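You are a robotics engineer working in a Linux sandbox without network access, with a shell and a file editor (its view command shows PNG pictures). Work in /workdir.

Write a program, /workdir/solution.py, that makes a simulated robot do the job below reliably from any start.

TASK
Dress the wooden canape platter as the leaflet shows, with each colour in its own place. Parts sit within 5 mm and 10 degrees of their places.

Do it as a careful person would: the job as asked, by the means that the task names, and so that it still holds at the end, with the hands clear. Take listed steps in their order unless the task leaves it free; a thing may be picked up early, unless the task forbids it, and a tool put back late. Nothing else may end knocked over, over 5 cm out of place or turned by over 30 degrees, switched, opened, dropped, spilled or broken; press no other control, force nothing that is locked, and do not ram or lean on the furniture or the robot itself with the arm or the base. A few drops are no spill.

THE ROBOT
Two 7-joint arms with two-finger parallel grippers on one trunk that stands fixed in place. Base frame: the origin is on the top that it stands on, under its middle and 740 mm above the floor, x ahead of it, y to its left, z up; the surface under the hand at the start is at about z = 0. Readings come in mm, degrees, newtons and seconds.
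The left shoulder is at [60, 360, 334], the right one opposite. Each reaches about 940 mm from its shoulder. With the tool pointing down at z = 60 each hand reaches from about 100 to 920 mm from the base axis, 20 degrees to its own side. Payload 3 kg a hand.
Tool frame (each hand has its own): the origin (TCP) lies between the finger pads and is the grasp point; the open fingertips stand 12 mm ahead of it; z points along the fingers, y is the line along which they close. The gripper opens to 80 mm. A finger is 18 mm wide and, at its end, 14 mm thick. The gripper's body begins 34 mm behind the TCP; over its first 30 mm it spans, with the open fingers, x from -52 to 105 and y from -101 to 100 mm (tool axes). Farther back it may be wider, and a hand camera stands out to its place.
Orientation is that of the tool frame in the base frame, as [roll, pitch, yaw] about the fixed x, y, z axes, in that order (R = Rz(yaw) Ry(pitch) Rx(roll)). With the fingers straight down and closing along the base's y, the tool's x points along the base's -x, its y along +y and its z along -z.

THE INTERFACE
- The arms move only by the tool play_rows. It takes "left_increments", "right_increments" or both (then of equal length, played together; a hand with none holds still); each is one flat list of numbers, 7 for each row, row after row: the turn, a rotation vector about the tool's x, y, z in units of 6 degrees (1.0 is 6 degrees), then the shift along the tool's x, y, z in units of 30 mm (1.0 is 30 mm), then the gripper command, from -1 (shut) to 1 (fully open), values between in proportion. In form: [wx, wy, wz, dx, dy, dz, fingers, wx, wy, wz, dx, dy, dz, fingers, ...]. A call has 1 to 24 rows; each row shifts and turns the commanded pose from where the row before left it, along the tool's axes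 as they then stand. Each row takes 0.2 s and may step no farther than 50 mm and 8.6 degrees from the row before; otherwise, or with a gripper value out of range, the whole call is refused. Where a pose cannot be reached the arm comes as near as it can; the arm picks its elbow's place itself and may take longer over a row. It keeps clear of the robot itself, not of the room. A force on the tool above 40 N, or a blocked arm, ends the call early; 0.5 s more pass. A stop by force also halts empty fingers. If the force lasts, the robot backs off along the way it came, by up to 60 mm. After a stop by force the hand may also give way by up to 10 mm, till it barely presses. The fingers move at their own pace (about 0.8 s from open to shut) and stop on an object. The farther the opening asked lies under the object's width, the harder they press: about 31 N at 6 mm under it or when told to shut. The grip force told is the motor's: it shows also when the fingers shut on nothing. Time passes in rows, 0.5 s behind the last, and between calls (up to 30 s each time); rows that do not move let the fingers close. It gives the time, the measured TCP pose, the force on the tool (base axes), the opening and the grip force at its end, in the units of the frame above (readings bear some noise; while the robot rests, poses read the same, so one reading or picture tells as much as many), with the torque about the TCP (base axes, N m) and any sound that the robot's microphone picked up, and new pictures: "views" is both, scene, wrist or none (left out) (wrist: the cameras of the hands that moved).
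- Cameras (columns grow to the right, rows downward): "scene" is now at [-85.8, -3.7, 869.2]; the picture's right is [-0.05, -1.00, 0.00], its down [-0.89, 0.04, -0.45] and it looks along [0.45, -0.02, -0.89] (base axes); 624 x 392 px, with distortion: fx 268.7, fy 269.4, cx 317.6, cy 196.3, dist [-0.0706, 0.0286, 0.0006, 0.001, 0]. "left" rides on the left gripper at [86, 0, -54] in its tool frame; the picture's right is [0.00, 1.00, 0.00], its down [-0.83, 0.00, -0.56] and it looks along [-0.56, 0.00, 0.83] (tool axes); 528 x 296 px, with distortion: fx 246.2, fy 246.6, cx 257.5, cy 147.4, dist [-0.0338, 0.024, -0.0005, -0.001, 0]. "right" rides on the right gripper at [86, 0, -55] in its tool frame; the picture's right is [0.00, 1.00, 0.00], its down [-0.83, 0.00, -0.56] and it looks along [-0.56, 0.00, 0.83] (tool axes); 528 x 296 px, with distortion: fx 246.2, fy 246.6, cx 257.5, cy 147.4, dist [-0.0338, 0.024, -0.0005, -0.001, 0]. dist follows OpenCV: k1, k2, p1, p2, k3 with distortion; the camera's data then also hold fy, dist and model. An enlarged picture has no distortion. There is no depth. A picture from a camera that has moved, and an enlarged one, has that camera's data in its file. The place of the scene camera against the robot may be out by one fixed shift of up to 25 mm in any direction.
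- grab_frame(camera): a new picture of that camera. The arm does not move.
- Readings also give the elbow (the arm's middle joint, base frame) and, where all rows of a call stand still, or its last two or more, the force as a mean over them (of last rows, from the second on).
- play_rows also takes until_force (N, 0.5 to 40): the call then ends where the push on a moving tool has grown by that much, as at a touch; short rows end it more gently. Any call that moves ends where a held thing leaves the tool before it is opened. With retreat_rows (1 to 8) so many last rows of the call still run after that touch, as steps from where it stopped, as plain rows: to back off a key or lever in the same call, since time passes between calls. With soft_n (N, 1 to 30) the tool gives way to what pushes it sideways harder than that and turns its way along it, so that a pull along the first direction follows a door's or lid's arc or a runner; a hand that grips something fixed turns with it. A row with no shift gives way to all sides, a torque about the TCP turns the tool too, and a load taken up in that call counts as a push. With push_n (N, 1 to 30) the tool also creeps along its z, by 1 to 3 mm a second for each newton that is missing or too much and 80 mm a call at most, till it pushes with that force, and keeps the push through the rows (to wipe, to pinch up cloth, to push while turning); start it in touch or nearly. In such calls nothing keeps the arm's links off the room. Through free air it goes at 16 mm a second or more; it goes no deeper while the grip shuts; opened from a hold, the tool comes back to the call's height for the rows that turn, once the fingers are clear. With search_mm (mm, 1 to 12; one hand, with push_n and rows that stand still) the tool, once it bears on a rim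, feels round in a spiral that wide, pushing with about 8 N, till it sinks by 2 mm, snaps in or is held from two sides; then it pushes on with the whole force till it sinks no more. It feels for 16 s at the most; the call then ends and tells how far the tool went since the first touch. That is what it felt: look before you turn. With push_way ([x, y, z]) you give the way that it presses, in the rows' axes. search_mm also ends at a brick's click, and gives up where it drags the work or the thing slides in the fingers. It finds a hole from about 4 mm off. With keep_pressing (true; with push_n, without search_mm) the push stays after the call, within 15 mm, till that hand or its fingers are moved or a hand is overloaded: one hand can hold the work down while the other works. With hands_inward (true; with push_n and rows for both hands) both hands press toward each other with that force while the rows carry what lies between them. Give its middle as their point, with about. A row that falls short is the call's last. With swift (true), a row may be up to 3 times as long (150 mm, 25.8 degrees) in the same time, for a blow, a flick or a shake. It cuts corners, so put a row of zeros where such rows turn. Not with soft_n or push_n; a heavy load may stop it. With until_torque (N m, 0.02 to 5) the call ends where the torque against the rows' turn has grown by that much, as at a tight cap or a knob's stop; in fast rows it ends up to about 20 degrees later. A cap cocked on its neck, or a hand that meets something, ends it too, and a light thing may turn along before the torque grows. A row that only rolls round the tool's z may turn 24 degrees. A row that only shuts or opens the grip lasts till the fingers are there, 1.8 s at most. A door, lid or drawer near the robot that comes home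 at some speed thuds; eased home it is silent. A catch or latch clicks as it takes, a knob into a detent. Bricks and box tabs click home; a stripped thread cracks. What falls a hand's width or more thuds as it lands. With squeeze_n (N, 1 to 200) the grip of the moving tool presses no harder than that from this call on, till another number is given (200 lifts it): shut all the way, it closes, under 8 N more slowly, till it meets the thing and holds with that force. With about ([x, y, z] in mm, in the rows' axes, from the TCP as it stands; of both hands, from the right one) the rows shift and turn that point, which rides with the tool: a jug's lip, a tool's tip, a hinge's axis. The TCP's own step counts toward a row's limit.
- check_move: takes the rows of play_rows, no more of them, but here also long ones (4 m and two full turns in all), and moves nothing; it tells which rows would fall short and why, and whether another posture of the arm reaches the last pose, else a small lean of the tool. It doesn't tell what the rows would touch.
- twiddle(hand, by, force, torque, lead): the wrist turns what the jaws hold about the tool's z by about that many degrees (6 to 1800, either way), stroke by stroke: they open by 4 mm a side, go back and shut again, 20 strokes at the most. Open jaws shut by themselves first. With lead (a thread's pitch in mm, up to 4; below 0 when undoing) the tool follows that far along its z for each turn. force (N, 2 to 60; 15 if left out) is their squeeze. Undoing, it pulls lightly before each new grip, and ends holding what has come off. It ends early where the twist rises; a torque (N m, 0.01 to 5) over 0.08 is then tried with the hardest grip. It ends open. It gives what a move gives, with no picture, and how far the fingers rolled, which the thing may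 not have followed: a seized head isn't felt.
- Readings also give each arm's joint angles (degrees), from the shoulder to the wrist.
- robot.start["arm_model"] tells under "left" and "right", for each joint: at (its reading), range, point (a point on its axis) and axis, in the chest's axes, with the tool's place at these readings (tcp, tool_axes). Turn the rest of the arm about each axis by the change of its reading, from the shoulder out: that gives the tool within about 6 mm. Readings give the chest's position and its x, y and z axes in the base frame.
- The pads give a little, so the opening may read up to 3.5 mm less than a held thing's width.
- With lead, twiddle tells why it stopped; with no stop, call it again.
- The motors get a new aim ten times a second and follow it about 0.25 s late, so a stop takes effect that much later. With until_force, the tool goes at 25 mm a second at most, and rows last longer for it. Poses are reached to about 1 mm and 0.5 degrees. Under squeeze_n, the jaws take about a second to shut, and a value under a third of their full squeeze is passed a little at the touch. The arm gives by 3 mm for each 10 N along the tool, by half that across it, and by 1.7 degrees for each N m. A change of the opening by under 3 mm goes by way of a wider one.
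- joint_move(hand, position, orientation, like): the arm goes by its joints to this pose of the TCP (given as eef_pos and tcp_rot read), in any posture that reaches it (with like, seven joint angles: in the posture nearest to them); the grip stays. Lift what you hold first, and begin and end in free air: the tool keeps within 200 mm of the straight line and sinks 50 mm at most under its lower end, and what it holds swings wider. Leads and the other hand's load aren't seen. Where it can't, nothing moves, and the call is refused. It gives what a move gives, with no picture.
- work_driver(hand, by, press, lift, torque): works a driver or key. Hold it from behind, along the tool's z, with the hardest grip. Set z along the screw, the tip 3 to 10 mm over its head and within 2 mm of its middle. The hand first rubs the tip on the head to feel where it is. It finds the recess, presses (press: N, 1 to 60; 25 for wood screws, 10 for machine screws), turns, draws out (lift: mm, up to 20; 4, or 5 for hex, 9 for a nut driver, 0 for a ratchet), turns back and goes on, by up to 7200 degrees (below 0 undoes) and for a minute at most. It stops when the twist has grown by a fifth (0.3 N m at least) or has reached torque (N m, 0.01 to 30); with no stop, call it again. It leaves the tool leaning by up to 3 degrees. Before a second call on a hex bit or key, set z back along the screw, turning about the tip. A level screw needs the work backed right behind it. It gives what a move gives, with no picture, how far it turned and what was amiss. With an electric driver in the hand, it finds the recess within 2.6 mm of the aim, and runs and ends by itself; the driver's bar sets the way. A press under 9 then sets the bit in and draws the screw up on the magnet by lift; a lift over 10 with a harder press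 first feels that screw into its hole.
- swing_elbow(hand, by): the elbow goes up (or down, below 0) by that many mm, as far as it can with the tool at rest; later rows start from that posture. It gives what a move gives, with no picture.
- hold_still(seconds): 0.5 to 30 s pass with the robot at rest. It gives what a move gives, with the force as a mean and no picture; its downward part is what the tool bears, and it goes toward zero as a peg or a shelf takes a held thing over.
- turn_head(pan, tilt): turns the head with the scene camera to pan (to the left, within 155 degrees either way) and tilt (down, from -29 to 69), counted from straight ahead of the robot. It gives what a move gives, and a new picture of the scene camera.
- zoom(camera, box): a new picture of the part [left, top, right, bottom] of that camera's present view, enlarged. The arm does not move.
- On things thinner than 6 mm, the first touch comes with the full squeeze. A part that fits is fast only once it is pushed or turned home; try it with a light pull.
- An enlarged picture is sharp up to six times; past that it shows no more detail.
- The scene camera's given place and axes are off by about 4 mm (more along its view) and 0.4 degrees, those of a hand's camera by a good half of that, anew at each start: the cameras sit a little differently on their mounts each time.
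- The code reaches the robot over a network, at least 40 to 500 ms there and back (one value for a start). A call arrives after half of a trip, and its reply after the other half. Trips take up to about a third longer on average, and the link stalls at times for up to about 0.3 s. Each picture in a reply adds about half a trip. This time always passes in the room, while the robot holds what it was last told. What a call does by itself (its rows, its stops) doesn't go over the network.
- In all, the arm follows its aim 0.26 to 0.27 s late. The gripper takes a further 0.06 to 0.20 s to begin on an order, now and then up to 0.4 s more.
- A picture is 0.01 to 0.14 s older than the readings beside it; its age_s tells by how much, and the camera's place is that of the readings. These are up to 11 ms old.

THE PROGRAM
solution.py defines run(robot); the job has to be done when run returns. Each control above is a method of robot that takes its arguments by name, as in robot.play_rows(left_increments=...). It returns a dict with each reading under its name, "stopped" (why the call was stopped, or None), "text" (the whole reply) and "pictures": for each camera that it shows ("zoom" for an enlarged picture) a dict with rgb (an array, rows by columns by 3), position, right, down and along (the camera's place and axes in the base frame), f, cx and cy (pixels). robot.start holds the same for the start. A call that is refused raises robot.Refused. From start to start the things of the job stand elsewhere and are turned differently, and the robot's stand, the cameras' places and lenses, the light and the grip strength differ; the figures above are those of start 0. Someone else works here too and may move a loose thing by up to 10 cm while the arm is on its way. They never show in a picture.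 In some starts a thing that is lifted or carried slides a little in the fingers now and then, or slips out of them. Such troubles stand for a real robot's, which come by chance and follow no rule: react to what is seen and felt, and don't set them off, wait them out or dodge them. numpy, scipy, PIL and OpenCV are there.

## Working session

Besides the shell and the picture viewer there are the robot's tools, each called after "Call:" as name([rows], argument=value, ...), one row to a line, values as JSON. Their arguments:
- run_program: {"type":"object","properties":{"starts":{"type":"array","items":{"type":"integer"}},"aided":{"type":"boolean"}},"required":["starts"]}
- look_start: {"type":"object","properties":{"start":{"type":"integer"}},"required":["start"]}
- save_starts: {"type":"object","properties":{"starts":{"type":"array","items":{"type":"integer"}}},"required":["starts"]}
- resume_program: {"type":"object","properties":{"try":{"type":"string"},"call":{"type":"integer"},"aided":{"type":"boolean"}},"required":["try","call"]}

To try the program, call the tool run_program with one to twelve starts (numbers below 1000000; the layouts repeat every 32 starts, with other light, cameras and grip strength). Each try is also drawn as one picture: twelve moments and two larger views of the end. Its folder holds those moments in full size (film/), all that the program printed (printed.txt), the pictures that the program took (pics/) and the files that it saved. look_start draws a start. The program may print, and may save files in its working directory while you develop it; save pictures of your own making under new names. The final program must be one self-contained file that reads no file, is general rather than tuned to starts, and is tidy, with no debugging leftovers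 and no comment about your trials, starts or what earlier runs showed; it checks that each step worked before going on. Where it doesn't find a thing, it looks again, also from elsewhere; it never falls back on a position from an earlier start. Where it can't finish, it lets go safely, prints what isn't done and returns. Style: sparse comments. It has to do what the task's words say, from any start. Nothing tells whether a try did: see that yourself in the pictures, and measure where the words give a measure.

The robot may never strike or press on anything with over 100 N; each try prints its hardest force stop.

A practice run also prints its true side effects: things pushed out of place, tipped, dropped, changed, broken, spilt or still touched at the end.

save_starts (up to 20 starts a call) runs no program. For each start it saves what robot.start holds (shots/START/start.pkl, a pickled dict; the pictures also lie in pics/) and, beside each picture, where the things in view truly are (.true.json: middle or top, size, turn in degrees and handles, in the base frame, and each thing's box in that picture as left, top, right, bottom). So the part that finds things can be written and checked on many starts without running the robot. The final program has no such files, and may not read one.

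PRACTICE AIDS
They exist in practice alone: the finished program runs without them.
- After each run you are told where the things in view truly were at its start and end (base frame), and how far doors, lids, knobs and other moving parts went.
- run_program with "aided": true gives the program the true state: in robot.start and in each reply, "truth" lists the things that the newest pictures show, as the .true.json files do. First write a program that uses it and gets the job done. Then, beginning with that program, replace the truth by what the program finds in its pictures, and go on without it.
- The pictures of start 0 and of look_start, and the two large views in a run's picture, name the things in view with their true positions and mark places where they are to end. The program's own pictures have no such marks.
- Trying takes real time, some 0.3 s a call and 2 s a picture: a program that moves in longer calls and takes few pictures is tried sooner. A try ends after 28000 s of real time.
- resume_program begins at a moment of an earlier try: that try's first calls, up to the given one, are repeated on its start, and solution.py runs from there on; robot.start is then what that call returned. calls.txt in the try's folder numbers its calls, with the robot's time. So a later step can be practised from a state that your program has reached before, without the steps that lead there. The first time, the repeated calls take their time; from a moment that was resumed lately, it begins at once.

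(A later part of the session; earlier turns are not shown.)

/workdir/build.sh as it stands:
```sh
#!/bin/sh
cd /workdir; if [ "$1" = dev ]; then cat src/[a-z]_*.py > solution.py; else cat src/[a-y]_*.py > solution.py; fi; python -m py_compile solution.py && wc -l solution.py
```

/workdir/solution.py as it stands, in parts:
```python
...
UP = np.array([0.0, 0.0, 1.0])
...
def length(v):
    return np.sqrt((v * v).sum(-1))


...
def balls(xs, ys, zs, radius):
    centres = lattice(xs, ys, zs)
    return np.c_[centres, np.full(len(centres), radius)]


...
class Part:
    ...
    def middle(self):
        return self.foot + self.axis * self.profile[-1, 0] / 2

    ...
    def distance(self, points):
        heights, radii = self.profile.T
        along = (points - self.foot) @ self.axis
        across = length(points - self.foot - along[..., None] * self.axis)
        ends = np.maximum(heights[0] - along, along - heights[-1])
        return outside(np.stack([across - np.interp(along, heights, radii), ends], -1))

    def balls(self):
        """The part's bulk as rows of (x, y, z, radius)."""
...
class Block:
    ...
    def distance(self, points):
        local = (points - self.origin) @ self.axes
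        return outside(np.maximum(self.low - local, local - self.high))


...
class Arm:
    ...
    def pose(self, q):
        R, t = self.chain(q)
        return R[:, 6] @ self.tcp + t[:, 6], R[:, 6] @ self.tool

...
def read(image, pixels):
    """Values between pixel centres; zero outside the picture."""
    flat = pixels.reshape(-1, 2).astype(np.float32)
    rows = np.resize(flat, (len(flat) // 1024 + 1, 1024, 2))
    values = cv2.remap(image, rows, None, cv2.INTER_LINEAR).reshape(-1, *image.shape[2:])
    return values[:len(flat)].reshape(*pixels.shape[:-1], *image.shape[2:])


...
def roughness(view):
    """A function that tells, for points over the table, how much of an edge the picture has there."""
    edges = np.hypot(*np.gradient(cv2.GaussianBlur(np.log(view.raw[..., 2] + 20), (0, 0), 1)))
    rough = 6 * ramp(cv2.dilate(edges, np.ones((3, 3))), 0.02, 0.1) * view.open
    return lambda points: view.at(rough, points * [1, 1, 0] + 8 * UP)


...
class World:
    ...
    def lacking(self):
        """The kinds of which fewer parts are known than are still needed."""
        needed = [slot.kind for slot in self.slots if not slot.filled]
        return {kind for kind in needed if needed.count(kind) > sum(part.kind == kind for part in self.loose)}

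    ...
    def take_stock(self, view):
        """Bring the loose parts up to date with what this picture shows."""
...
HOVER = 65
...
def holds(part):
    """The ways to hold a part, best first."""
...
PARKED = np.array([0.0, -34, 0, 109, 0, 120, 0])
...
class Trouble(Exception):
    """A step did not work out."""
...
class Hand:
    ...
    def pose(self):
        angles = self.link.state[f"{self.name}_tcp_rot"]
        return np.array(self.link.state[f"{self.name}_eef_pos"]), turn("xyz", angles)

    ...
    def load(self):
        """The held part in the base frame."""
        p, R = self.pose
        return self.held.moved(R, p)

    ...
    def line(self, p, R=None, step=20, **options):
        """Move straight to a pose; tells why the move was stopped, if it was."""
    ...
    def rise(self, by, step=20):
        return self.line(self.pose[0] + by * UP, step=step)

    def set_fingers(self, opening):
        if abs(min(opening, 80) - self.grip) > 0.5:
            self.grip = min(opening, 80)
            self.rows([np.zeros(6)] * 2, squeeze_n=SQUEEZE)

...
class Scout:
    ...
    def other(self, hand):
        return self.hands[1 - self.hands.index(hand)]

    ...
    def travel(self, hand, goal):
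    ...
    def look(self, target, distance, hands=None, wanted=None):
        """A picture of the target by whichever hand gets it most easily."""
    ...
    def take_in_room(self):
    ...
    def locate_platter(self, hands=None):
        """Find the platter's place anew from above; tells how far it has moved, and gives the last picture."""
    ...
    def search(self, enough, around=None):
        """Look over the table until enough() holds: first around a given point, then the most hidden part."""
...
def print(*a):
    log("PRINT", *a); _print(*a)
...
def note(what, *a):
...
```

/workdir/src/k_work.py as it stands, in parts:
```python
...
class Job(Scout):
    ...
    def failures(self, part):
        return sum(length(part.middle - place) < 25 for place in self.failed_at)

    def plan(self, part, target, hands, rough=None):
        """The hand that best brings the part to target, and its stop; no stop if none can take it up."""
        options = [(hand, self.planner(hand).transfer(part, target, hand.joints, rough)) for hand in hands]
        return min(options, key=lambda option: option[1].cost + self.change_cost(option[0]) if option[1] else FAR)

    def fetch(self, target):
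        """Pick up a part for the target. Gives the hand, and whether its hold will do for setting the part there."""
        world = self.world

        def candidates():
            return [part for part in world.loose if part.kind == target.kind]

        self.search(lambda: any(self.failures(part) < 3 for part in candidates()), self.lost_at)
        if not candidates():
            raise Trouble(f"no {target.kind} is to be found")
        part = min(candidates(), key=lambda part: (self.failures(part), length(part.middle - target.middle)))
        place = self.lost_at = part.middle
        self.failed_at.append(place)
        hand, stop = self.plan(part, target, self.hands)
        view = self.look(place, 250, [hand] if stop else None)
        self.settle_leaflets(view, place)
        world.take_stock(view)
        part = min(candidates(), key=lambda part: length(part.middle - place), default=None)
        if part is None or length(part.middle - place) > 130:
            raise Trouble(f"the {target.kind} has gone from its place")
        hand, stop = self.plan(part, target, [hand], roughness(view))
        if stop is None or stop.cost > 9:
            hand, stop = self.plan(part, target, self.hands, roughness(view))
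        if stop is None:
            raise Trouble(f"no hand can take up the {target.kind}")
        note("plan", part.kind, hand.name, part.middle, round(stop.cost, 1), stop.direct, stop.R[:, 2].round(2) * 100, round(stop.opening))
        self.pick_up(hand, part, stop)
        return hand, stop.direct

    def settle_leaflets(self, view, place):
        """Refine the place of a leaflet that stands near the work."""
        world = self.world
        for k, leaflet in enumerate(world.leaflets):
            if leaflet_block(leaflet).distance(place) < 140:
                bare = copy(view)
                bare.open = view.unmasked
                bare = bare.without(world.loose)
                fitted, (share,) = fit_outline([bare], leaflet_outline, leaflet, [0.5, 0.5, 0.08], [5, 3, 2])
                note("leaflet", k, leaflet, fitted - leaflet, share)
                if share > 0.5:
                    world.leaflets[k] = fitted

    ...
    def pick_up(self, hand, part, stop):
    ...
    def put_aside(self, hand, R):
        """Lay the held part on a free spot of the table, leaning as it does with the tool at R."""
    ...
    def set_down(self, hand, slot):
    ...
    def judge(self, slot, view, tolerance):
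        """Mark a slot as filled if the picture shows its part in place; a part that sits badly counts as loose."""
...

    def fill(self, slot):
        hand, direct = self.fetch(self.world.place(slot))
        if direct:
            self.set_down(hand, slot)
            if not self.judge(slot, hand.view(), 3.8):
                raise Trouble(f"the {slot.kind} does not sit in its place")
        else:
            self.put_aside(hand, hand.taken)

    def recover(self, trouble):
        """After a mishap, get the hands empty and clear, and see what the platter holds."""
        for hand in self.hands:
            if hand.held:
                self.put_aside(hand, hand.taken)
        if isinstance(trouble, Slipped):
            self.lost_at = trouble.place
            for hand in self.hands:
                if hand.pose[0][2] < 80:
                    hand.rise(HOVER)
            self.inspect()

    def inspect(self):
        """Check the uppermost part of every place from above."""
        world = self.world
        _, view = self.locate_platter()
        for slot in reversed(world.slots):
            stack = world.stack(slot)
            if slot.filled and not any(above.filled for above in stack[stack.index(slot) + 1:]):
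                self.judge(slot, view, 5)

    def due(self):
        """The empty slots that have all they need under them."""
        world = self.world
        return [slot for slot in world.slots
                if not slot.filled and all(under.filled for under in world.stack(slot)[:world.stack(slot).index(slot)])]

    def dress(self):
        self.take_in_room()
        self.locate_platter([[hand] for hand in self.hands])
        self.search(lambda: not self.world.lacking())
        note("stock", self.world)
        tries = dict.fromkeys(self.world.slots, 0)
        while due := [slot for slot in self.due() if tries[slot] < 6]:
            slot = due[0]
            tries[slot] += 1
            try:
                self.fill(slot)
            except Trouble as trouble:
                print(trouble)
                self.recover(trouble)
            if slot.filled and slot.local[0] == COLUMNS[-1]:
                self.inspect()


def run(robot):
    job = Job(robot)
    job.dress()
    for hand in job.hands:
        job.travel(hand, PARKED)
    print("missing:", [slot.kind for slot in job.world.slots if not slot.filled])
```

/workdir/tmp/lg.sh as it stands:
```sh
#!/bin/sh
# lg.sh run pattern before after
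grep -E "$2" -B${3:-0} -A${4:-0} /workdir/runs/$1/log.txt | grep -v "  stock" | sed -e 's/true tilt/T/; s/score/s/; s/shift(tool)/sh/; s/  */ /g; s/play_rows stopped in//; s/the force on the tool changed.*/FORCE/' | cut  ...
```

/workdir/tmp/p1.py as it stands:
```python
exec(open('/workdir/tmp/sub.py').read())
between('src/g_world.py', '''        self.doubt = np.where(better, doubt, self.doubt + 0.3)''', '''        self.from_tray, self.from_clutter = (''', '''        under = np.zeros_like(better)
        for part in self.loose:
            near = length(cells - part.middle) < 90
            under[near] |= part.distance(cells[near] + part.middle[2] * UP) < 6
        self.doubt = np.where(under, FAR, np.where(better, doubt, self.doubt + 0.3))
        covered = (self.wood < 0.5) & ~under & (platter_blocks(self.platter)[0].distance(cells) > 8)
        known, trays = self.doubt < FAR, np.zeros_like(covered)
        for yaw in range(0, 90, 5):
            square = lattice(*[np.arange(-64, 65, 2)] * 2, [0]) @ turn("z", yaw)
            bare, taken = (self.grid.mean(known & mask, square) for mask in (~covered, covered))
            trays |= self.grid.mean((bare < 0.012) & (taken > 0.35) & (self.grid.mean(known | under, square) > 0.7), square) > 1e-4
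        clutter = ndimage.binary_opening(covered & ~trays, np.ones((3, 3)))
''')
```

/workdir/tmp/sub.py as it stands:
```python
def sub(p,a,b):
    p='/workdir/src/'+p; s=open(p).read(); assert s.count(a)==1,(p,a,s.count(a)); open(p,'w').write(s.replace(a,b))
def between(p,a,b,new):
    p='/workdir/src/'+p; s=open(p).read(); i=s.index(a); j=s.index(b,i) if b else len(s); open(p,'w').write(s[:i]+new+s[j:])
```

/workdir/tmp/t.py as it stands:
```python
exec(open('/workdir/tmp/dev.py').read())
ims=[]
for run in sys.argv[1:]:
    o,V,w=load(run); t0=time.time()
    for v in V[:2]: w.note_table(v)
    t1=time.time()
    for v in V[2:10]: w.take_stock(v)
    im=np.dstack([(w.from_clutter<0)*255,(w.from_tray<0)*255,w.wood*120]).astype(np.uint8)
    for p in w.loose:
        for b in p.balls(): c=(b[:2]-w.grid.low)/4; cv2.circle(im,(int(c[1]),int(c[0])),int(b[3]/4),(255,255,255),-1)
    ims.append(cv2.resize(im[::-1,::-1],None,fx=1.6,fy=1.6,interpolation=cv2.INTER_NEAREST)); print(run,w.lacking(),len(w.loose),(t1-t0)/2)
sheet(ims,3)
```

```bash
cd /workdir; sed -i "s#'src/g_world.py'#'g_world.py'#" tmp/p1.py; python tmp/p1.py; ./build.sh dev; python tmp/t.py 012_start0 012_start2 012_start5 012_start7 010_start1 010_start14
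```

```text
1594 solution.py
012_start0 set() 16 0.7813869714736938
012_start2 set() 16 0.7430832386016846
012_start5 {'tart'} 15 1.005556583404541
012_start7 set() 16 1.0235475301742554
010_start1 set() 16 1.0971050262451172
010_start14 set() 16 0.7385897636413574
```

View /workdir/tmp/g.png

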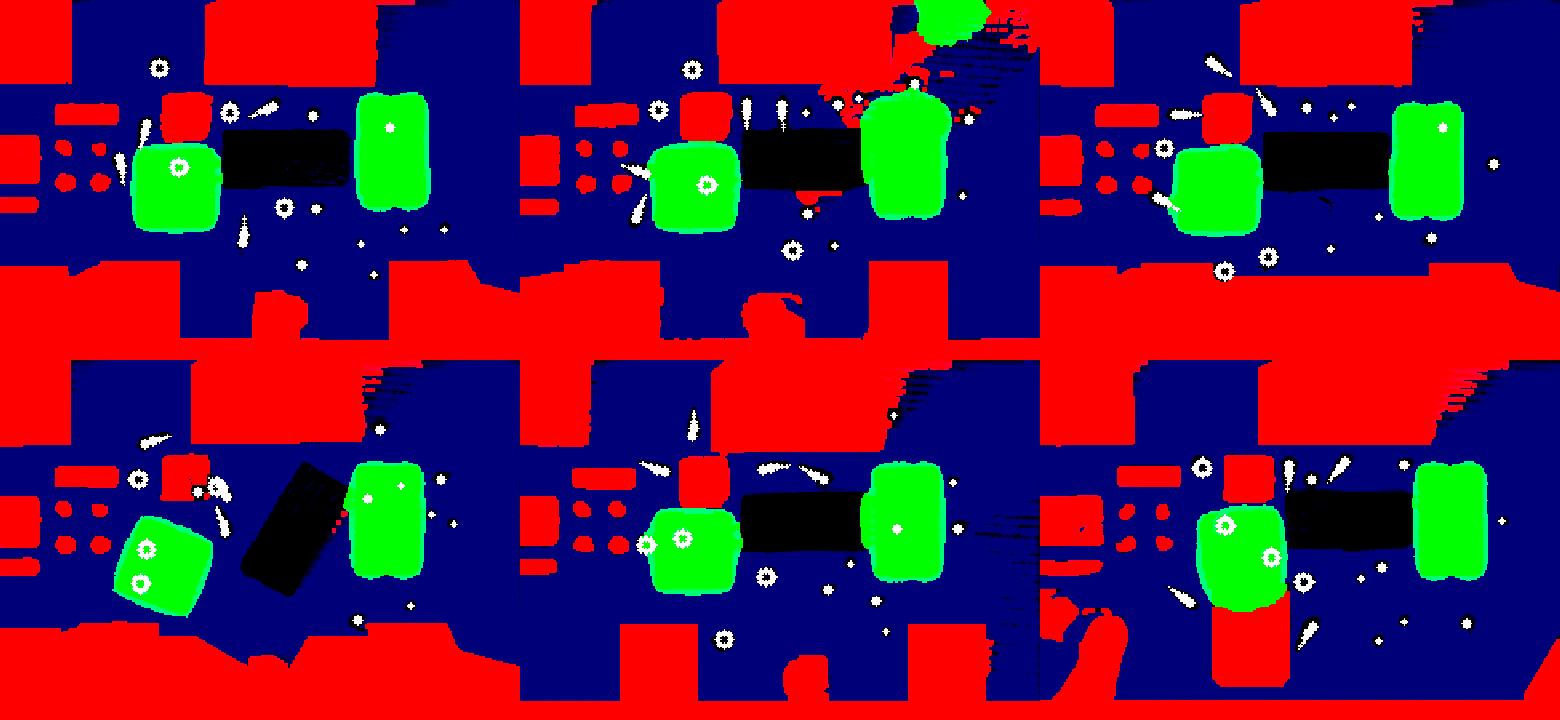

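```bash
cd /workdir; cat > tmp/p1.py <<'EOF'
exec(open('/workdir/tmp/sub.py').read())
between('k_work.py', '''    def fetch(self, target):''', '''    def settle_leaflets(''', '''    def choose(self, target):
        """A loose part for the target; those that have given trouble come last."""
        def candidates():
            return [part for part in self.world.loose if part.kind == target.kind]

        self.search(lambda: any(self.failures(part) < 3 for part in candidates()), self.lost_at)
        if not candidates():
            raise Trouble(f"no {target.kind} is to be found")
        return min(candidates(), key=lambda part: (self.failures(part), length(part.middle - target.middle)))

    def fetch(self, part, target):
        """Look at a part and pick it up. Gives the hand, and whether its hold will do for the target."""
        world, kind = self.world, part.kind
        place = self.lost_at = part.middle
        self.failed_at.append(place)
        hand, stop = self.plan(part, target, self.hands)
        view = self.look(place, 250, [hand] if stop else None)
        self.settle_leaflets(view, place)
        world.take_stock(view)
        part = min((part for part in world.loose if part.kind == kind), key=lambda part: length(part.middle - place), default=None)
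        if part is None or length(part.middle - place) > 130:
            raise Trouble(f"the {kind} has gone from its place")
        hand, stop = self.plan(part, target, [hand], roughness(view))
        if stop is None or stop.cost > 9:
            hand, stop = self.plan(part, target, self.hands, roughness(view))
        if stop is None:
            raise Trouble(f"no hand can take up the {kind}")
        note("plan", part.kind, hand.name, part.middle, round(stop.cost, 1), stop.direct, stop.R[:, 2].round(2) * 100, round(stop.opening))
        self.pick_up(hand, part, stop)
        return hand, stop.direct

''')
between('k_work.py', '''    def fill(self, slot):''', '''    def inspect(self):''', '''    def fill(self, slot):
        target = self.world.place(slot)
        bulk = target.balls()
        strays = [part for part in self.world.loose if (part.distance(bulk[:, :3]) < bulk[:, 3] + 5).any()]
        part = max(strays, key=lambda part: part.middle[2]) if strays else self.choose(target)
        hand, direct = self.fetch(part, target)
        if direct and part.kind == slot.kind and len(strays) < 2:
            self.set_down(hand, slot)
            if not self.judge(slot, hand.view(), 3.8):
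                raise Trouble(f"the {slot.kind} does not sit in its place")
        else:
            self.put_aside(hand, hand.taken)

    def recover(self, trouble):
        """After a mishap, get the hands empty and clear; if a part has fallen, see what the platter holds."""
        fallen = False
        for _ in range(5):
            print(trouble)
            if isinstance(trouble, Slipped):
                fallen, self.lost_at = True, trouble.place
            try:
                for hand in self.hands:
                    if hand.pose[0][2] < 70:
                        hand.rise(HOVER, step=10)
                    if hand.held:
                        self.put_aside(hand, hand.taken)
                return fallen and self.inspect()
            except Trouble as next_trouble:
                trouble = next_trouble
        raise trouble

''')
between('k_work.py', '''    def dress(self):''', None, '''    def dress(self):
        self.take_in_room()
        self.locate_platter([[hand] for hand in self.hands])
        self.search(lambda: not self.world.lacking())
        note("stock", self.world)
        tries = dict.fromkeys(self.world.slots, 0)
        while due := [slot for slot in self.due() if tries[slot] < 8]:
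            slot = due[0]
            tries[slot] += 1
            try:
                self.fill(slot)
                if slot.filled and all(other.filled for other in self.world.slots if other.local[1:] == slot.local[1:]):
                    self.inspect()
            except Trouble as trouble:
                self.recover(trouble)

    def leave(self):
        """Let go of anything still held, as low as it will go, and take the hands away."""
        for hand in self.hands:
            with suppress(Trouble):
                if hand.held:
                    hand.line(hand.pose[0] - hand.load.bottom * UP, until_force=3)
                    hand.held = None
                    hand.set_fingers(hand.opening + 15)
                    hand.rise(HOVER)
            with suppress(Trouble):
                self.travel(hand, PARKED)


def run(robot):
    job = Job(robot)
    try:
        job.dress()
    except Trouble as trouble:
        print("Giving up:", trouble)
    if job.world is None:
        return print("Not done: nothing is on the platter.")
    job.leave()
    missing = [slot.kind for slot in job.world.slots if not slot.filled]
    print(f"Not done: the platter lacks {', '.join(missing)}." if missing else "The platter is dressed.")
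''')
EOF
python tmp/p1.py; ./build.sh dev; python -c "import ast;ast.parse(open('solution.py').read())"
```

```text
1622 solution.py
```

Call:
run_program(starts=[0,1,5,23], aided=true)

```text
start 0: the program ran to its end; ended at 1412 s after 610 calls; force stops 0; side effects: none; picture: runs/014_start0/film.png
truly, at the start (base frame, mm): canape platter middle [390.0, 0.0, 24.0], turned -90.0 degrees; tart shell middle [372.0, 266.0, 12.0], turned 42.0 degrees; beetroot cup middle [129.0, -42.0, 11.0], turned 10.0 degrees; mozzarella pearl middle [103.0, -222.0, 11.0], turned -133.0 degrees; salmon cone middle [368.0, 410.0, 11.0], turned 97.0 degrees; tart shell middle [269.0, 2.0, 8.0], turned -27.0 degrees; cucumber cup middle [266.0, -79.0, 11.0], turned -154.0 degrees; cherry tomato middle [219.0, -397.0, 11.0], turned -155.0 degrees; avocado cone middle [454.0, 354.0, 11.0], turned 75.0 degrees; tart shell middle [619.0, 315.0, 8.0], turned -90.0 degrees; beetroot cup middle [472.0, -261.0, 15.0], turned 165.0 degrees; mozzarella pearl middle [182.0, -188.0, 11.0], turned 2.0 degrees; avocado cone middle [208.0, 103.0, 11.0], turned -89.0 degrees; tart shell middle [509.0, 138.0, 8.0], turned -20.0 degrees; cucumber cup middle [500.0, -71.0, 11.0], turned -124.0 degrees; cherry tomato middle [215.0, -299.0, 11.0], turned 99.0 degrees
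truly, at the end (base frame, mm): canape platter middle [390.0, 0.0, 24.0], turned -90.0 degrees; tart shell middle [359.0, 36.0, 23.0], turned 12.0 degrees; beetroot cup middle [359.0, 106.0, 30.0], turned 51.0 degrees; mozzarella pearl middle [358.0, -38.0, 47.0], turned -91.0 degrees; salmon cone middle [434.0, -108.0, 67.0], turned -154.0 degrees; tart shell middle [359.0, -109.0, 23.0], turned -34.0 degrees; cucumber cup middle [359.0, 33.0, 30.0], turned -139.0 degrees; cherry tomato middle [358.0, -109.0, 47.0], turned -163.0 degrees; avocado cone middle [434.0, -36.0, 67.0], turned 136.0 degrees; tart shell middle [358.0, -37.0, 23.0], turned -135.0 degrees; beetroot cup middle [357.0, -38.0, 30.0], turned 157.0 degrees; mozzarella pearl middle [360.0, 107.0, 47.0], turned 46.0 degrees; avocado cone middle [434.0, 36.0, 67.0], turned -126.0 degrees; tart shell middle [359.0, 107.0, 23.0], turned -3.0 degrees; cucumber cup middle [359.0, -110.0, 30.0], turned -147.0 degrees; cherry tomato middle [360.0, 34.0, 47.0], turned 95.0 degrees
the tart is no longer where it was
the salmon does not sit in its place
the salmon is no longer where it was
the salmon slipped out of the fingers
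the salmon does not go into its place
the salmon is no longer where it was
the salmon does not go into its place
the salmon does not go into its place
the salmon is no longer where it was
Not done: the platter lacks salmon.

start 1: the program did not end by itself; ended at 2237 s after 903 calls; force stops 0; side effects: none; picture: runs/014_start1/film.png
truly, at the start (base frame, mm): canape platter middle [390.0, 0.0, 24.0], turned -90.0 degrees; tart shell middle [255.0, 93.0, 8.0], turned 141.0 degrees; beetroot cup middle [221.0, -60.0, 11.0], turned 83.0 degrees; mozzarella pearl middle [118.0, -205.0, 11.0], turned 178.0 degrees; salmon cone middle [528.0, 75.0, 11.0], turned -168.0 degrees; tart shell middle [349.0, 304.0, 12.0], turned -56.0 degrees; cucumber cup middle [373.0, -385.0, 11.0], turned -6.0 degrees; cherry tomato middle [287.0, -115.0, 11.0], turned 42.0 degrees; avocado cone middle [526.0, 370.0, 11.0], turned -24.0 degrees; tart shell middle [98.0, 198.0, 8.0], turned 86.0 degrees; beetroot cup middle [192.0, -182.0, 11.0], turned -173.0 degrees; mozzarella pearl middle [488.0, -372.0, 11.0], turned -154.0 degrees; avocado cone middle [511.0, -27.0, 11.0], turned -27.0 degrees; tart shell middle [335.0, 393.0, 8.0], turned 34.0 degrees; cucumber cup middle [376.0, -232.0, 15.0], turned -173.0 degrees; cherry tomato middle [658.0, -226.0, 11.0], turned 72.0 degrees
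truly, at the end (base frame, mm): canape platter middle [390.0, 0.0, 24.0], turned -90.0 degrees; tart shell middle [360.0, 107.0, 23.0], turned 135.0 degrees; beetroot cup middle [360.0, 107.0, 30.0], turned 97.0 degrees; mozzarella pearl middle [359.0, 107.0, 47.0], turned 128.0 degrees; salmon cone middle [528.0, 75.0, 11.0], turned -168.0 degrees; tart shell middle [360.0, 36.0, 23.0], turned -49.0 degrees; cucumber cup middle [359.0, -106.0, 30.0], turned 1.0 degrees; cherry tomato middle [360.0, 37.0, 47.0], turned 65.0 degrees; avocado cone middle [433.0, -36.0, 67.0], turned 173.0 degrees; tart shell middle [360.0, -36.0, 23.0], turned 85.0 degrees; beetroot cup middle [360.0, -37.0, 30.0], turned -150.0 degrees; mozzarella pearl middle [359.0, -36.0, 47.0], turned -55.0 degrees; avocado cone middle [435.0, 36.0, 67.0], turned 135.0 degrees; tart shell middle [360.0, -109.0, 23.0], turned 168.0 degrees; cucumber cup middle [360.0, 37.0, 30.0], turned -128.0 degrees; cherry tomato middle [359.0, -106.0, 47.0], turned 172.0 degrees
no hand can take up the salmon
the avocado does not go into its place
no hand can take up the salmon
no hand can take up the salmon
no hand can take up the salmon
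no hand can take up the salmon
no hand can take up the salmon
no hand can take up the salmon
no hand can take up the salmon

start 5: the program ran to its end; ended at 3837 s after 1377 calls; force stops 1, the hardest at 40 N; side effects: none; picture: runs/014_start5/film.png
truly, at the start (base frame, mm): canape platter middle [390.0, 0.0, 24.0], turned -90.0 degrees; tart shell middle [420.0, 404.0, 8.0], turned -97.0 degrees; beetroot cup middle [476.0, -292.0, 15.0], turned 133.0 degrees; mozzarella pearl middle [501.0, -21.0, 11.0], turned 80.0 degrees; salmon cone middle [506.0, 352.0, 11.0], turned -177.0 degrees; tart shell middle [153.0, 143.0, 8.0], turned -110.0 degrees; cucumber cup middle [194.0, -265.0, 11.0], turned 165.0 degrees; cherry tomato middle [172.0, -16.0, 11.0], turned -32.0 degrees; avocado cone middle [623.0, 268.0, 11.0], turned 147.0 degrees; tart shell middle [118.0, 252.0, 8.0], turned -96.0 degrees; beetroot cup middle [379.0, -420.0, 11.0], turned 134.0 degrees; mozzarella pearl middle [528.0, -66.0, 11.0], turned -18.0 degrees; avocado cone middle [537.0, 150.0, 11.0], turned -61.0 degrees; tart shell middle [271.0, 12.0, 8.0], turned 153.0 degrees; cucumber cup middle [525.0, 49.0, 11.0], turned 59.0 degrees; cherry tomato middle [249.0, -134.0, 11.0], turned 10.0 degrees
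truly, at the end (base frame, mm): canape platter middle [389.0, 3.0, 24.0], turned -90.0 degrees; tart shell middle [224.0, 50.0, 8.0], turned -134.0 degrees; beetroot cup middle [362.0, 110.0, 30.0], turned -175.0 degrees; mozzarella pearl middle [362.0, 110.0, 47.0], turned 73.0 degrees; salmon cone middle [434.0, 110.0, 67.0], turned -29.0 degrees; tart shell middle [359.0, 39.0, 23.0], turned -153.0 degrees; cucumber cup middle [194.0, -265.0, 11.0], turned 165.0 degrees; cherry tomato middle [358.0, 38.0, 47.0], turned -15.0 degrees; avocado cone middle [433.0, -34.0, 67.0], turned -152.0 degrees; tart shell middle [358.0, -33.0, 23.0], turned 16.0 degrees; beetroot cup middle [224.0, 50.0, 15.0], turned -134.0 degrees; mozzarella pearl middle [528.0, -66.0, 11.0], turned -18.0 degrees; avocado cone middle [434.0, 38.0, 67.0], turned -124.0 degrees; tart shell middle [360.0, 110.0, 23.0], turned 148.0 degrees; cucumber cup middle [358.0, 38.0, 30.0], turned 71.0 degrees; cherry tomato middle [249.0, -134.0, 11.0], turned 10.0 degrees
joint_move was refused: it found no way there; nothing moved
joint_move was refused: it found no way there; nothing moved
joint_move was refused: it found no way there; nothing moved
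stopped (right hand): the force on the tool passed its limit at 40 N (the readings are from after the stop); the commanded pose is now the measured one
stopped (right hand): the arm was blocked (hand on something outside); the commanded pose is now the measured one
stopped (right hand): the arm was blocked; the commanded pose is now the measured one
stopped (right hand): the arm was blocked (hand on something outside); the commanded pose is now the measured one
the fingers do not get down to the tart
the tart has gone from its place
the beetroot does not sit in its place
the beetroot does not go into its place
the beetroot has gone from its place
the beetroot has gone from its place
the beetroot has gone from its place
the beetroot has gone from its place
the beetroot has gone from its place
the beetroot has gone from its place
the tart slipped out of the fingers
the cucumber has gone from its place
the tomato is no longer where it was
the fingers do not get down to the tart
the tart does not go into its place
the tart does not go into its place
the tomato is no longer where it was
the tart does not go into its place
Not done: the platter lacks tart, tart, cucumber, beetroot, cucumber, tomato, mozzarella, tomato.

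start 23: the program ran to its end; ended at 4362 s after 1601 calls; force stops 0; side effects: none; picture: runs/014_start23/film.png
truly, at the start (base frame, mm): canape platter middle [378.0, -94.0, 24.0], turned -96.0 degrees; tart shell middle [114.0, 34.0, 8.0], turned 73.0 degrees; beetroot cup middle [462.0, -512.0, 11.0], turned 71.0 degrees; mozzarella pearl middle [186.0, -214.0, 11.0], turned 0.0 degrees; salmon cone middle [667.0, 221.0, 11.0], turned -155.0 degrees; tart shell middle [175.0, -82.0, 8.0], turned 7.0 degrees; cucumber cup middle [562.0, -448.0, 11.0], turned -59.0 degrees; cherry tomato middle [102.0, -250.0, 11.0], turned 104.0 degrees; avocado cone middle [479.0, 222.0, 11.0], turned -97.0 degrees; tart shell middle [151.0, 245.0, 8.0], turned 102.0 degrees; beetroot cup middle [256.0, -80.0, 11.0], turned 167.0 degrees; mozzarella pearl middle [307.0, -510.0, 11.0], turned 123.0 degrees; avocado cone middle [342.0, 297.0, 16.0], turned -158.0 degrees; tart shell middle [513.0, -52.0, 8.0], turned 98.0 degrees; cucumber cup middle [513.0, -122.0, 11.0], turned 129.0 degrees; cherry tomato middle [249.0, -175.0, 11.0], turned -174.0 degrees
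truly, at the end (base frame, mm): canape platter middle [377.0, -92.0, 24.0], turned -96.0 degrees; tart shell middle [345.0, -126.0, 23.0], turned 71.0 degrees; beetroot cup middle [344.0, -127.0, 30.0], turned 115.0 degrees; mozzarella pearl middle [360.0, 16.0, 47.0], turned 19.0 degrees; salmon cone middle [433.0, 9.0, 67.0], turned -112.0 degrees; tart shell middle [352.0, -53.0, 23.0], turned -4.0 degrees; cucumber cup middle [336.0, -198.0, 30.0], turned 1.0 degrees; cherry tomato middle [102.0, -250.0, 11.0], turned 104.0 degrees; avocado cone middle [479.0, 222.0, 11.0], turned -97.0 degrees; tart shell middle [334.0, -197.0, 23.0], turned 82.0 degrees; beetroot cup middle [360.0, 16.0, 30.0], turned 180.0 degrees; mozzarella pearl middle [346.0, -126.0, 47.0], turned -157.0 degrees; avocado cone middle [425.0, -62.0, 67.0], turned -115.0 degrees; tart shell middle [359.0, 17.0, 23.0], turned 125.0 degrees; cucumber cup middle [353.0, -54.0, 30.0], turned 145.0 degrees; cherry tomato middle [352.0, -55.0, 47.0], turned -161.0 degrees
joint_move was refused: it found no way there; nothing moved
joint_move was refused: it found no way there; nothing moved
joint_move was refused: it found no way there; nothing moved
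joint_move was refused: it found no way there; nothing moved
joint_move was refused: it found no way there; nothing moved
joint_move was refused: it found no way there; nothing moved
joint_move was refused: it found no way there; nothing moved
joint_move was refused: it found no way there; nothing moved
the salmon does not go into its place
the fingers do not get down to the avocado
the avocado does not go into its place
the fingers do not get down to the avocado
the fingers do not get down to the avocado
the fingers do not get down to the avocado
the fingers do not get down to the avocado
the fingers do not get down to the avocado
the fingers do not get down to the avocado
the fingers do not get down to the avocado
the fingers do not get down to the avocado
the salmon does not go into its place
Not done: the platter lacks tomato, avocado.
```

```bash
cd /workdir; tail -1 runs/014_start*/log.txt; tmp/lg.sh 014_start0 "salmon|aside|leaflet" 0 0 | head -70
```

```text
--
--
[70s v10] leaflet 0 [575.5 -13.8 -1.2] [ 0.5 0. -0. ] 0.4375
--
[162s v19] leaflet 0 [575.5 -13.8 -1.2] [0. 0. 0.] 0.0
--
[348s v38] leaflet 0 [575.5 -13.8 -1.2] [ 0.1 -0. 0. ] 0.0
--
[388s v42] leaflet 0 [575.5 -13.8 -1.2] [1. 0. 0.] 0.8235294117647058
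--
[646s v64] leaflet 0 [576.5 -13.8 -1.2] [ 0.3 -0. -0. ] 0.9090909090909091
[646s v64] plan salmon left [513.2 51.6 10.7] 27.2 False [ -1. -5. -100.] 80
[672s v65] hover salmon left [514.2 52.1 11. ] tilt 80.5 yaw -65.3 s 0.92 err [ 146.2 -357.9 -0. ] T 80 yaw 97.0 
--
[685s v65] aside [211.2 -10. 16.8]
--
[716s v66] plan salmon left [210.1 5.1 11.4] 3.2 True [ -5. 70. -71.] 55
[723s v67] hover salmon left [211.3 5.2 11.3] tilt 80.0 yaw -88.0 s 0.96 err [-156.7 -404.8 0.3] T 80 yaw 97.0 
--
[741s v68] held salmon left [432.5 107.9 130.9] tilt 1.2 yaw 14.7 s 0.84 err [ 64.5 -302.1 119.9] T 80 yaw 97.0 | sh [-0. 0.2 0.6] prior tilt 0.2 yaw 18.8 err [ 64.8 -301.8 120. open 30.2
--
[752s v69] placed salmon left [436.9 109.3 67.5] tilt 0.1 yaw 45.0 s 0.55 err [ 68.9 -300.7 56.5] T 80 yaw 97.0 | off [3.8 1.6 0.5]
[752s v69] PRINT the salmon does not sit in its place
[761s v70] plan salmon left [433.6 113.8 49.3] 3.5 True [ -0. -0. -100.] 55
[770s v71] hover salmon left [437.5 102.8 50.4] tilt 0.0 yaw 130.9 s 0.47 err [ 69.5 -307.2 39.4] T 80 yaw 97.0 
[770s v71] PRINT the salmon is no longer where it was
[790s v72] plan salmon left [367.5 410.5 11. ] 3.9 True [-51. 6. -86.] 55
[798s v73] hover salmon left [367.8 409.9 11.1] tilt 79.5 yaw 9.4 s 0.98 err [-0.2 -0.1 0.1] T 80 yaw 97.0 
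--
[817s v74] held salmon left [439.5 105.9 137.1] tilt 8.2 yaw -164.7 s 0.19 err [ 6.5 -7.1 1.1] T 13 yaw -152.0 | sh [ 0.2 -2.1 -7.4] prior tilt 0.2 yaw -84.7 err [ 0.7 -5. -3.5] tru open 28.3
--
[833s v76] held salmon left [431.8 109.9 140.4] tilt 4.5 yaw -69.9 s 0.41 err [ 4.8 -4.1 1.4] T 23 yaw -155.0 | sh [-8.1 -0.6 -4. ] prior tilt 0.4 yaw -70.8 err [ 6. -5.8 -7.4] tru open 26.2
[835s v77] held salmon left [432.9 108.6 132.1] tilt 0.3 yaw -50.5 s 0.31 err [ 3.9 -4.4 3.1] T 19 yaw -161.0 | sh [-0.5 -0.1 -0.4] prior tilt 0.3 yaw 100.8 err [ 3.9 -4.6 2.5] tru open 26.2
--
[838s v77] PRINT the salmon slipped out of the fingers
--
[879s v80] plan salmon left [413.2 167.9 14. ] 9.9 True [-14. -2. -99.] 55
[915s v81] hover salmon left [417.6 169.9 14.9] tilt 85.1 yaw 69.5 s 0.47 err [ 1.6 -0.1 -7.1] T 107 yaw -7.0 
--
[936s v82] held salmon left [438.4 111.7 134.6] tilt 12.6 yaw -135.2 s 0.58 err [ 0.4 -0.3 1.6] T 22 yaw 92.0 | sh [ 1.3 -0.9 -6.5] prior tilt 0.1 yaw -92.8 err [-4.3 -4.5 -0.8] tru open 30.3
[940s v83] held salmon left [435. 102.3 128.8] tilt 5.1 yaw 125.6 s 0.52 err [-2. 1.3 -1.2] T 13 yaw 152.0 | sh [-3.2 -0.2 5.6] prior tilt 0.1 yaw 59.2 err [-4.2 6.6 1.8] tru open 30.1
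[944s v84] held salmon left [432.9 109.5 128.6] tilt 8.0 yaw -84.1 s 0.35 err [-3.1 6.5 -4.4] T 14 yaw 143.0 | sh [-3.1 -0.2 -1.8] prior tilt 0.1 yaw -69.7 err [-2.8 4.6 -1.4] tru open 30.1
[944s v84] PRINT the salmon does not go into its place
[944s v84] aside [235.4 9.5 21.1]
--
[967s v85] plan salmon left [431.6 116.3 49.4] 3.5 True [ -0. -0. -100.] 55
[978s v86] hover salmon left [432. 103.4 50.6] tilt 0.2 yaw 165.1 s 0.44 err [214. 99.4 39.6] T 80 yaw -78.0 
[978s v86] PRINT the salmon is no longer where it was
[986s v87] plan salmon left [217.3 4.4 11.8] 3.7 True [-64. -26. -73.] 55
[995s v88] hover salmon left [217.3 3.5 11.9] tilt 78.4 yaw 21.6 s 0.94 err [-0.7 -0.5 0.9] T 80 yaw -78.0 
--
[1016s v89] held salmon left [425.4 105.3 133.5] tilt 4.8 yaw 177.9 s 0.52 err [-1.6 0.3 -0.5] T 13 yaw 67.0 | sh [-7.4 -0.2 3.3] prior tilt 0.2 yaw -52.1 err [ 6. 3. -2.] true t open 29.9
[1017s v90] held salmon left [430.9 106.2 132.7] tilt 0.4 yaw 173.9 s 0.45 err [-3.1 -0.8 0.7] T 20 yaw 74.0 | sh [-2.1 -0.1 0.7] prior tilt 0.1 yaw -73.0 err [-1.3 0.1 -0.1] tru open 29.9
--
[1035s v92] held salmon left [424. 103.7 137.3] tilt 7.4 yaw -152.6 s 0.25 err [-3. -0.3 -3.7] T 47 yaw 83.0 | sh [-11.2 -0.1 2.2] prior tilt 0.2 yaw -112.9 err [ 6. 4.3 -9.1] tru open 29.5
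--
[1054s v94] held salmon left [429.2 105.6 140.4] tilt 3.2 yaw 173.9 s 0.11 err [ 2.2 1.6 -1.6] T 50 yaw 85.0 | sh [-9.3 0. -3.5] prior tilt 0.3 yaw -43.4 err [ 6.4 4.2 -10.1] open 29.2
--
[1073s v96] held salmon left [425.4 105.5 129.6] tilt 11.1 yaw -159.5 s 0.33 err [ 1.4 1.5 -18.4] T 68 yaw 88.0 | sh [-5. 0.1 6.8] prior tilt 0.1 yaw -153.0 err [ 9.3 3.8 -16.4] open 29.0
--
[1084s v97] PRINT the salmon does not go into its place
[1084s v97] aside [223. -7.3 26.5]
--
[1102s v98] plan salmon left [185.1 25.3 11.2] 7.7 True [ -0. -1. -100.] 55
[1127s v99] hover salmon left [186.2 24.2 10.9] tilt 79.7 yaw 99.8 s 0.87 err [ 0.2 0.2 -0.1] T 80 yaw 180.0 
--
[1144s v100] held salmon left [434.5 108.6 128.9] tilt 6.6 yaw -138.8 s 0.47 err [ 5.5 4.6 -3.1] T 13 yaw -84.0 | sh [-3.8 -0.3 -1.7] prior tilt 0.2 yaw 150.6 err [3.8 3.1 0.3] true t open 30.3
[1148s v101] held salmon left [432.6 108. 130.4] tilt 1.5 yaw -141.7 s 0.29 err [-0.4 7. -5.6] T 20 yaw -32.0 | sh [-1.5 0.1 0.5] prior tilt 0.2 yaw -81.0 err [-0.3 7.4 -4.1] tru open 30.1
--
[1163s v103] held salmon left [433.5 110. 132.6] tilt 6.1 yaw -93.2 s 0.44 err [-1.5 15. -7.4] T 36 yaw -28.0 | sh [ 0.2 -0.2 -1.9] prior tilt 0.1 yaw 160.0 err [-1.3 13.2 -7.7] tru open 30.1tail: option used in invalid context -- 1
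```

```bash
cd /workdir; for s in 0 1 5 23; do tail -n1 runs/014_start$s/log.txt; ls runs/014_start$s/pics | wc -l; done; ls runs/014_start1; tail -n 3 runs/014_start1/calls.txt | cut -c1-300; tail -n 5 runs/014_start1/printed.txt; ls -la --time-style=full-iso runs/014_start*/printed.txt runs/014_start*/calls.txt
```

```text
[1412s v118] real 1811 cpu 463
244
462
[3837s v331] real 4719 cpu 1676
670
[4362s v400] real 5576 cpu 2231
808
calls.txt
film
film.png
pics
printed.txt
solution.py
899 2235.3 s joint_move
900 2237.0 s joint_move
901 2237.2 s grab_frame
no hand can take up the salmon
no hand can take up the salmon
no hand can take up the salmon
no hand can take up the salmon
no hand can take up the salmon
-rw-r--r-- 1 agent agent 13731 1970-01-01 00:00:00.000000000 +0000 runs/014_start0/calls.txt
-rw-r--r-- 1 agent agent   371 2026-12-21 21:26:56.189003915 +0000 runs/014_start0/printed.txt
-rw-r--r-- 1 agent agent 20761 1970-01-01 00:00:00.000000000 +0000 runs/014_start1/calls.txt
-rw-r--r-- 1 agent agent   287 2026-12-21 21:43:11.121043298 +0000 runs/014_start1/printed.txt
-rw-r--r-- 1 agent agent 37887 1970-01-01 00:00:00.000000000 +0000 runs/014_start23/calls.txt
-rw-r--r-- 1 agent agent  1035 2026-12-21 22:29:40.661155982 +0000 runs/014_start23/printed.txt
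-rw-r--r-- 1 agent agent 32417 1970-01-01 00:00:00.000000000 +0000 runs/014_start5/calls.txt
-rw-r--r-- 1 agent agent  1416 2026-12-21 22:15:24.065121380 +0000 runs/014_start5/printed.txttail: cannot open 'runs/014_start1/log.txt' for reading: No such file or directory
```

```bash
cd /workdir; cat tmp/sv.py; cat tmp/dev.py; python tmp/sv.py 014_start0:68,69,70,71,74,76,77,82,83
```

```text
# python tmp/sv.py run:idx,idx ...   shows views with noted outlines
exec(open('/workdir/tmp/dev.py').read())
ims=[]
for a in sys.argv[1:]:
    run,idx=a.split(':'); o=pickle.load(open(f'/workdir/runs/{run}/out.pkl','rb'))
    for i in idx.split(','):
        e=o['log'][int(i)]; v=mkview(e,e['hand'],e['mount'],e['tint']); im=v.rgb.copy()
        g=np.clip(110/np.median(im),1,2); im=np.clip(im*g,0,255).astype(np.uint8)
        im[(cv2.Canny(e['open']*255,50,100)>0)]=(0,0,255)
        for what,kind,foot,axis in e.get('notes',[]):
            for P,T,I,k in part_outline(Part(kind,foot,axis),v):
                for p,t in zip(v.project(P),T):
                    if t.any() and 0<=p[0]<527 and 0<=p[1]<295: cv2.circle(im,(int(p[0]+.5),int(p[1]+.5)),1,(255,0,255) if what=='prior' else (0,255,255),-1)
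        text(im,f'{run} {i} {e["hand"]}'); ims.append(im)
sheet(ims,3 if len(ims)>4 else 2)
import glob, pickle, sys, time, json
exec(compile(''.join(open(_f).read() for _f in sorted(glob.glob('/workdir/src/[a-y]_*.py'))),'/workdir/solution.py','exec'))
from PIL import Image
np.set_printoptions(precision=2,suppress=True,linewidth=200)
def toolof(r,h): return (np.array(r[h+'_eef_pos']),Rotation.from_euler('xyz',r[h+'_tcp_rot'],degrees=True).as_matrix())
def mkview(e,h,mount=None,tint=None):
    r=e['r']; tool=toolof(r,h)
    if mount is None: mount=camera_mount(e['pic'],tool,r[h+'_opening'])
    v=View(e['pic'],tool,r[h+'_opening'],mount,tint); v.rgb=e['pic']['rgb']; v.mount=mount; return v
def sheet(ims,cols,name='/workdir/tmp/g.png'):
    h=max(i.shape[0] for i in ims); w=max(i.shape[1] for i in ims); W=np.zeros((h*((len(ims)+cols-1)//cols),w*cols,3),np.uint8)
    for k,i in enumerate(ims): W[h*(k//cols):h*(k//cols)+i.shape[0],w*(k%cols):w*(k%cols)+i.shape[1]]=i if i.ndim==3 else i[...,None]
    Image.fromarray(W).save(name)
def dots(im,v,pieces,sc=1,col=(0,255,255),off=(0,0)):
    for P,T,I,k in pieces:
        for p,t in zip(v.project(P),T):
            if t.any() and abs(p).max()<5000: cv2.circle(im,(int((p[0]+.5-off[0])*sc),int((p[1]+.5-off[1])*sc)),1,col,-1)
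def text(im,s,at=(3,12),col=(0,255,255)): cv2.putText(im,str(s),(int(at[0]),int(at[1])),cv2.FONT_HERSHEY_SIMPLEX,0.4,col,1)
KIND={'tart shell':'tart','beetroot cup':'beetroot','cucumber cup':'cucumber','mozzarella pearl':'mozzarella','cherry tomato':'tomato','salmon cone':'salmon','avocado cone':'avocado'}
def load(run):
    o=pickle.load(open(f'/workdir/runs/{run}/out.pkl','rb')); V=[]
    for e in o['log']:
        v=mkview(e,e['hand'],e['mount'],e['tint']); v.open=e['open'].astype(np.float32); v.truth=e['truth'] or []; v.e=e; V.append(v)
    w=World(*o['room'])
    return o,V,w
def alltruth(V):
    T={}
    for v in V:
        for t in v.truth: T[t['name'],tuple(t['centre'])]=t
    return list(T.values())
def crop(v,c,half=60,size=150):
    p=v.project(np.array(c,float)); r=half*246/length(v.position-c); sc=size/(2*r)
    M=np.array([[sc,0,(0.5-(p[0]-r))*sc-.5],[0,sc,(0.5-(p[1]-r))*sc-.5]]); 
    return cv2.warpAffine(v.rgb,M,(size,size),flags=cv2.INTER_CUBIC),sc,(p[0]-r,p[1]-r)
def truepart(t):
    k=KIND[t['name']]; c=np.array(t['centre'],float); ax=UP.copy()
    if SHAPE[k]=='cone' and t['tilt']>20: ax=np.sin(np.radians(t['tilt']))*heading(t['yaw'])+np.cos(np.radians(t['tilt']))*UP
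    p=Part(k,c,ax); p.foot=c-ax*p.profile[-1,0]/2; return p
def hullmask(v,p,lo=-1,hi=100,shrink=0):
    pr=p.profile; hs=np.unique(np.clip(np.r_[pr[:,0],lo,hi],max(lo,pr[0,0]),min(hi,pr[-1,0]))); rs=np.interp(hs,*pr.T)
    P=np.vstack([ring(24)*r+h*UP for h,r in zip(hs,rs)])@swing(UP,p.axis).T+p.foot
    m=np.zeros(v.open.shape,np.uint8)
    if ((P-v.position)@v.axes[:,2]).min()>30: cv2.fillConvexPoly(m,cv2.convexHull((v.project(P)*8).round().astype(np.int32)),1,shift=3)
    if shrink>0: m=cv2.erode(m,np.ones((2*shrink+1,)*2,np.uint8))
    if shrink<0: m=cv2.dilate(m,np.ones((-2*shrink+1,)*2,np.uint8))
    return (m>0)&(v.open>0)
def note(*a): pass
```

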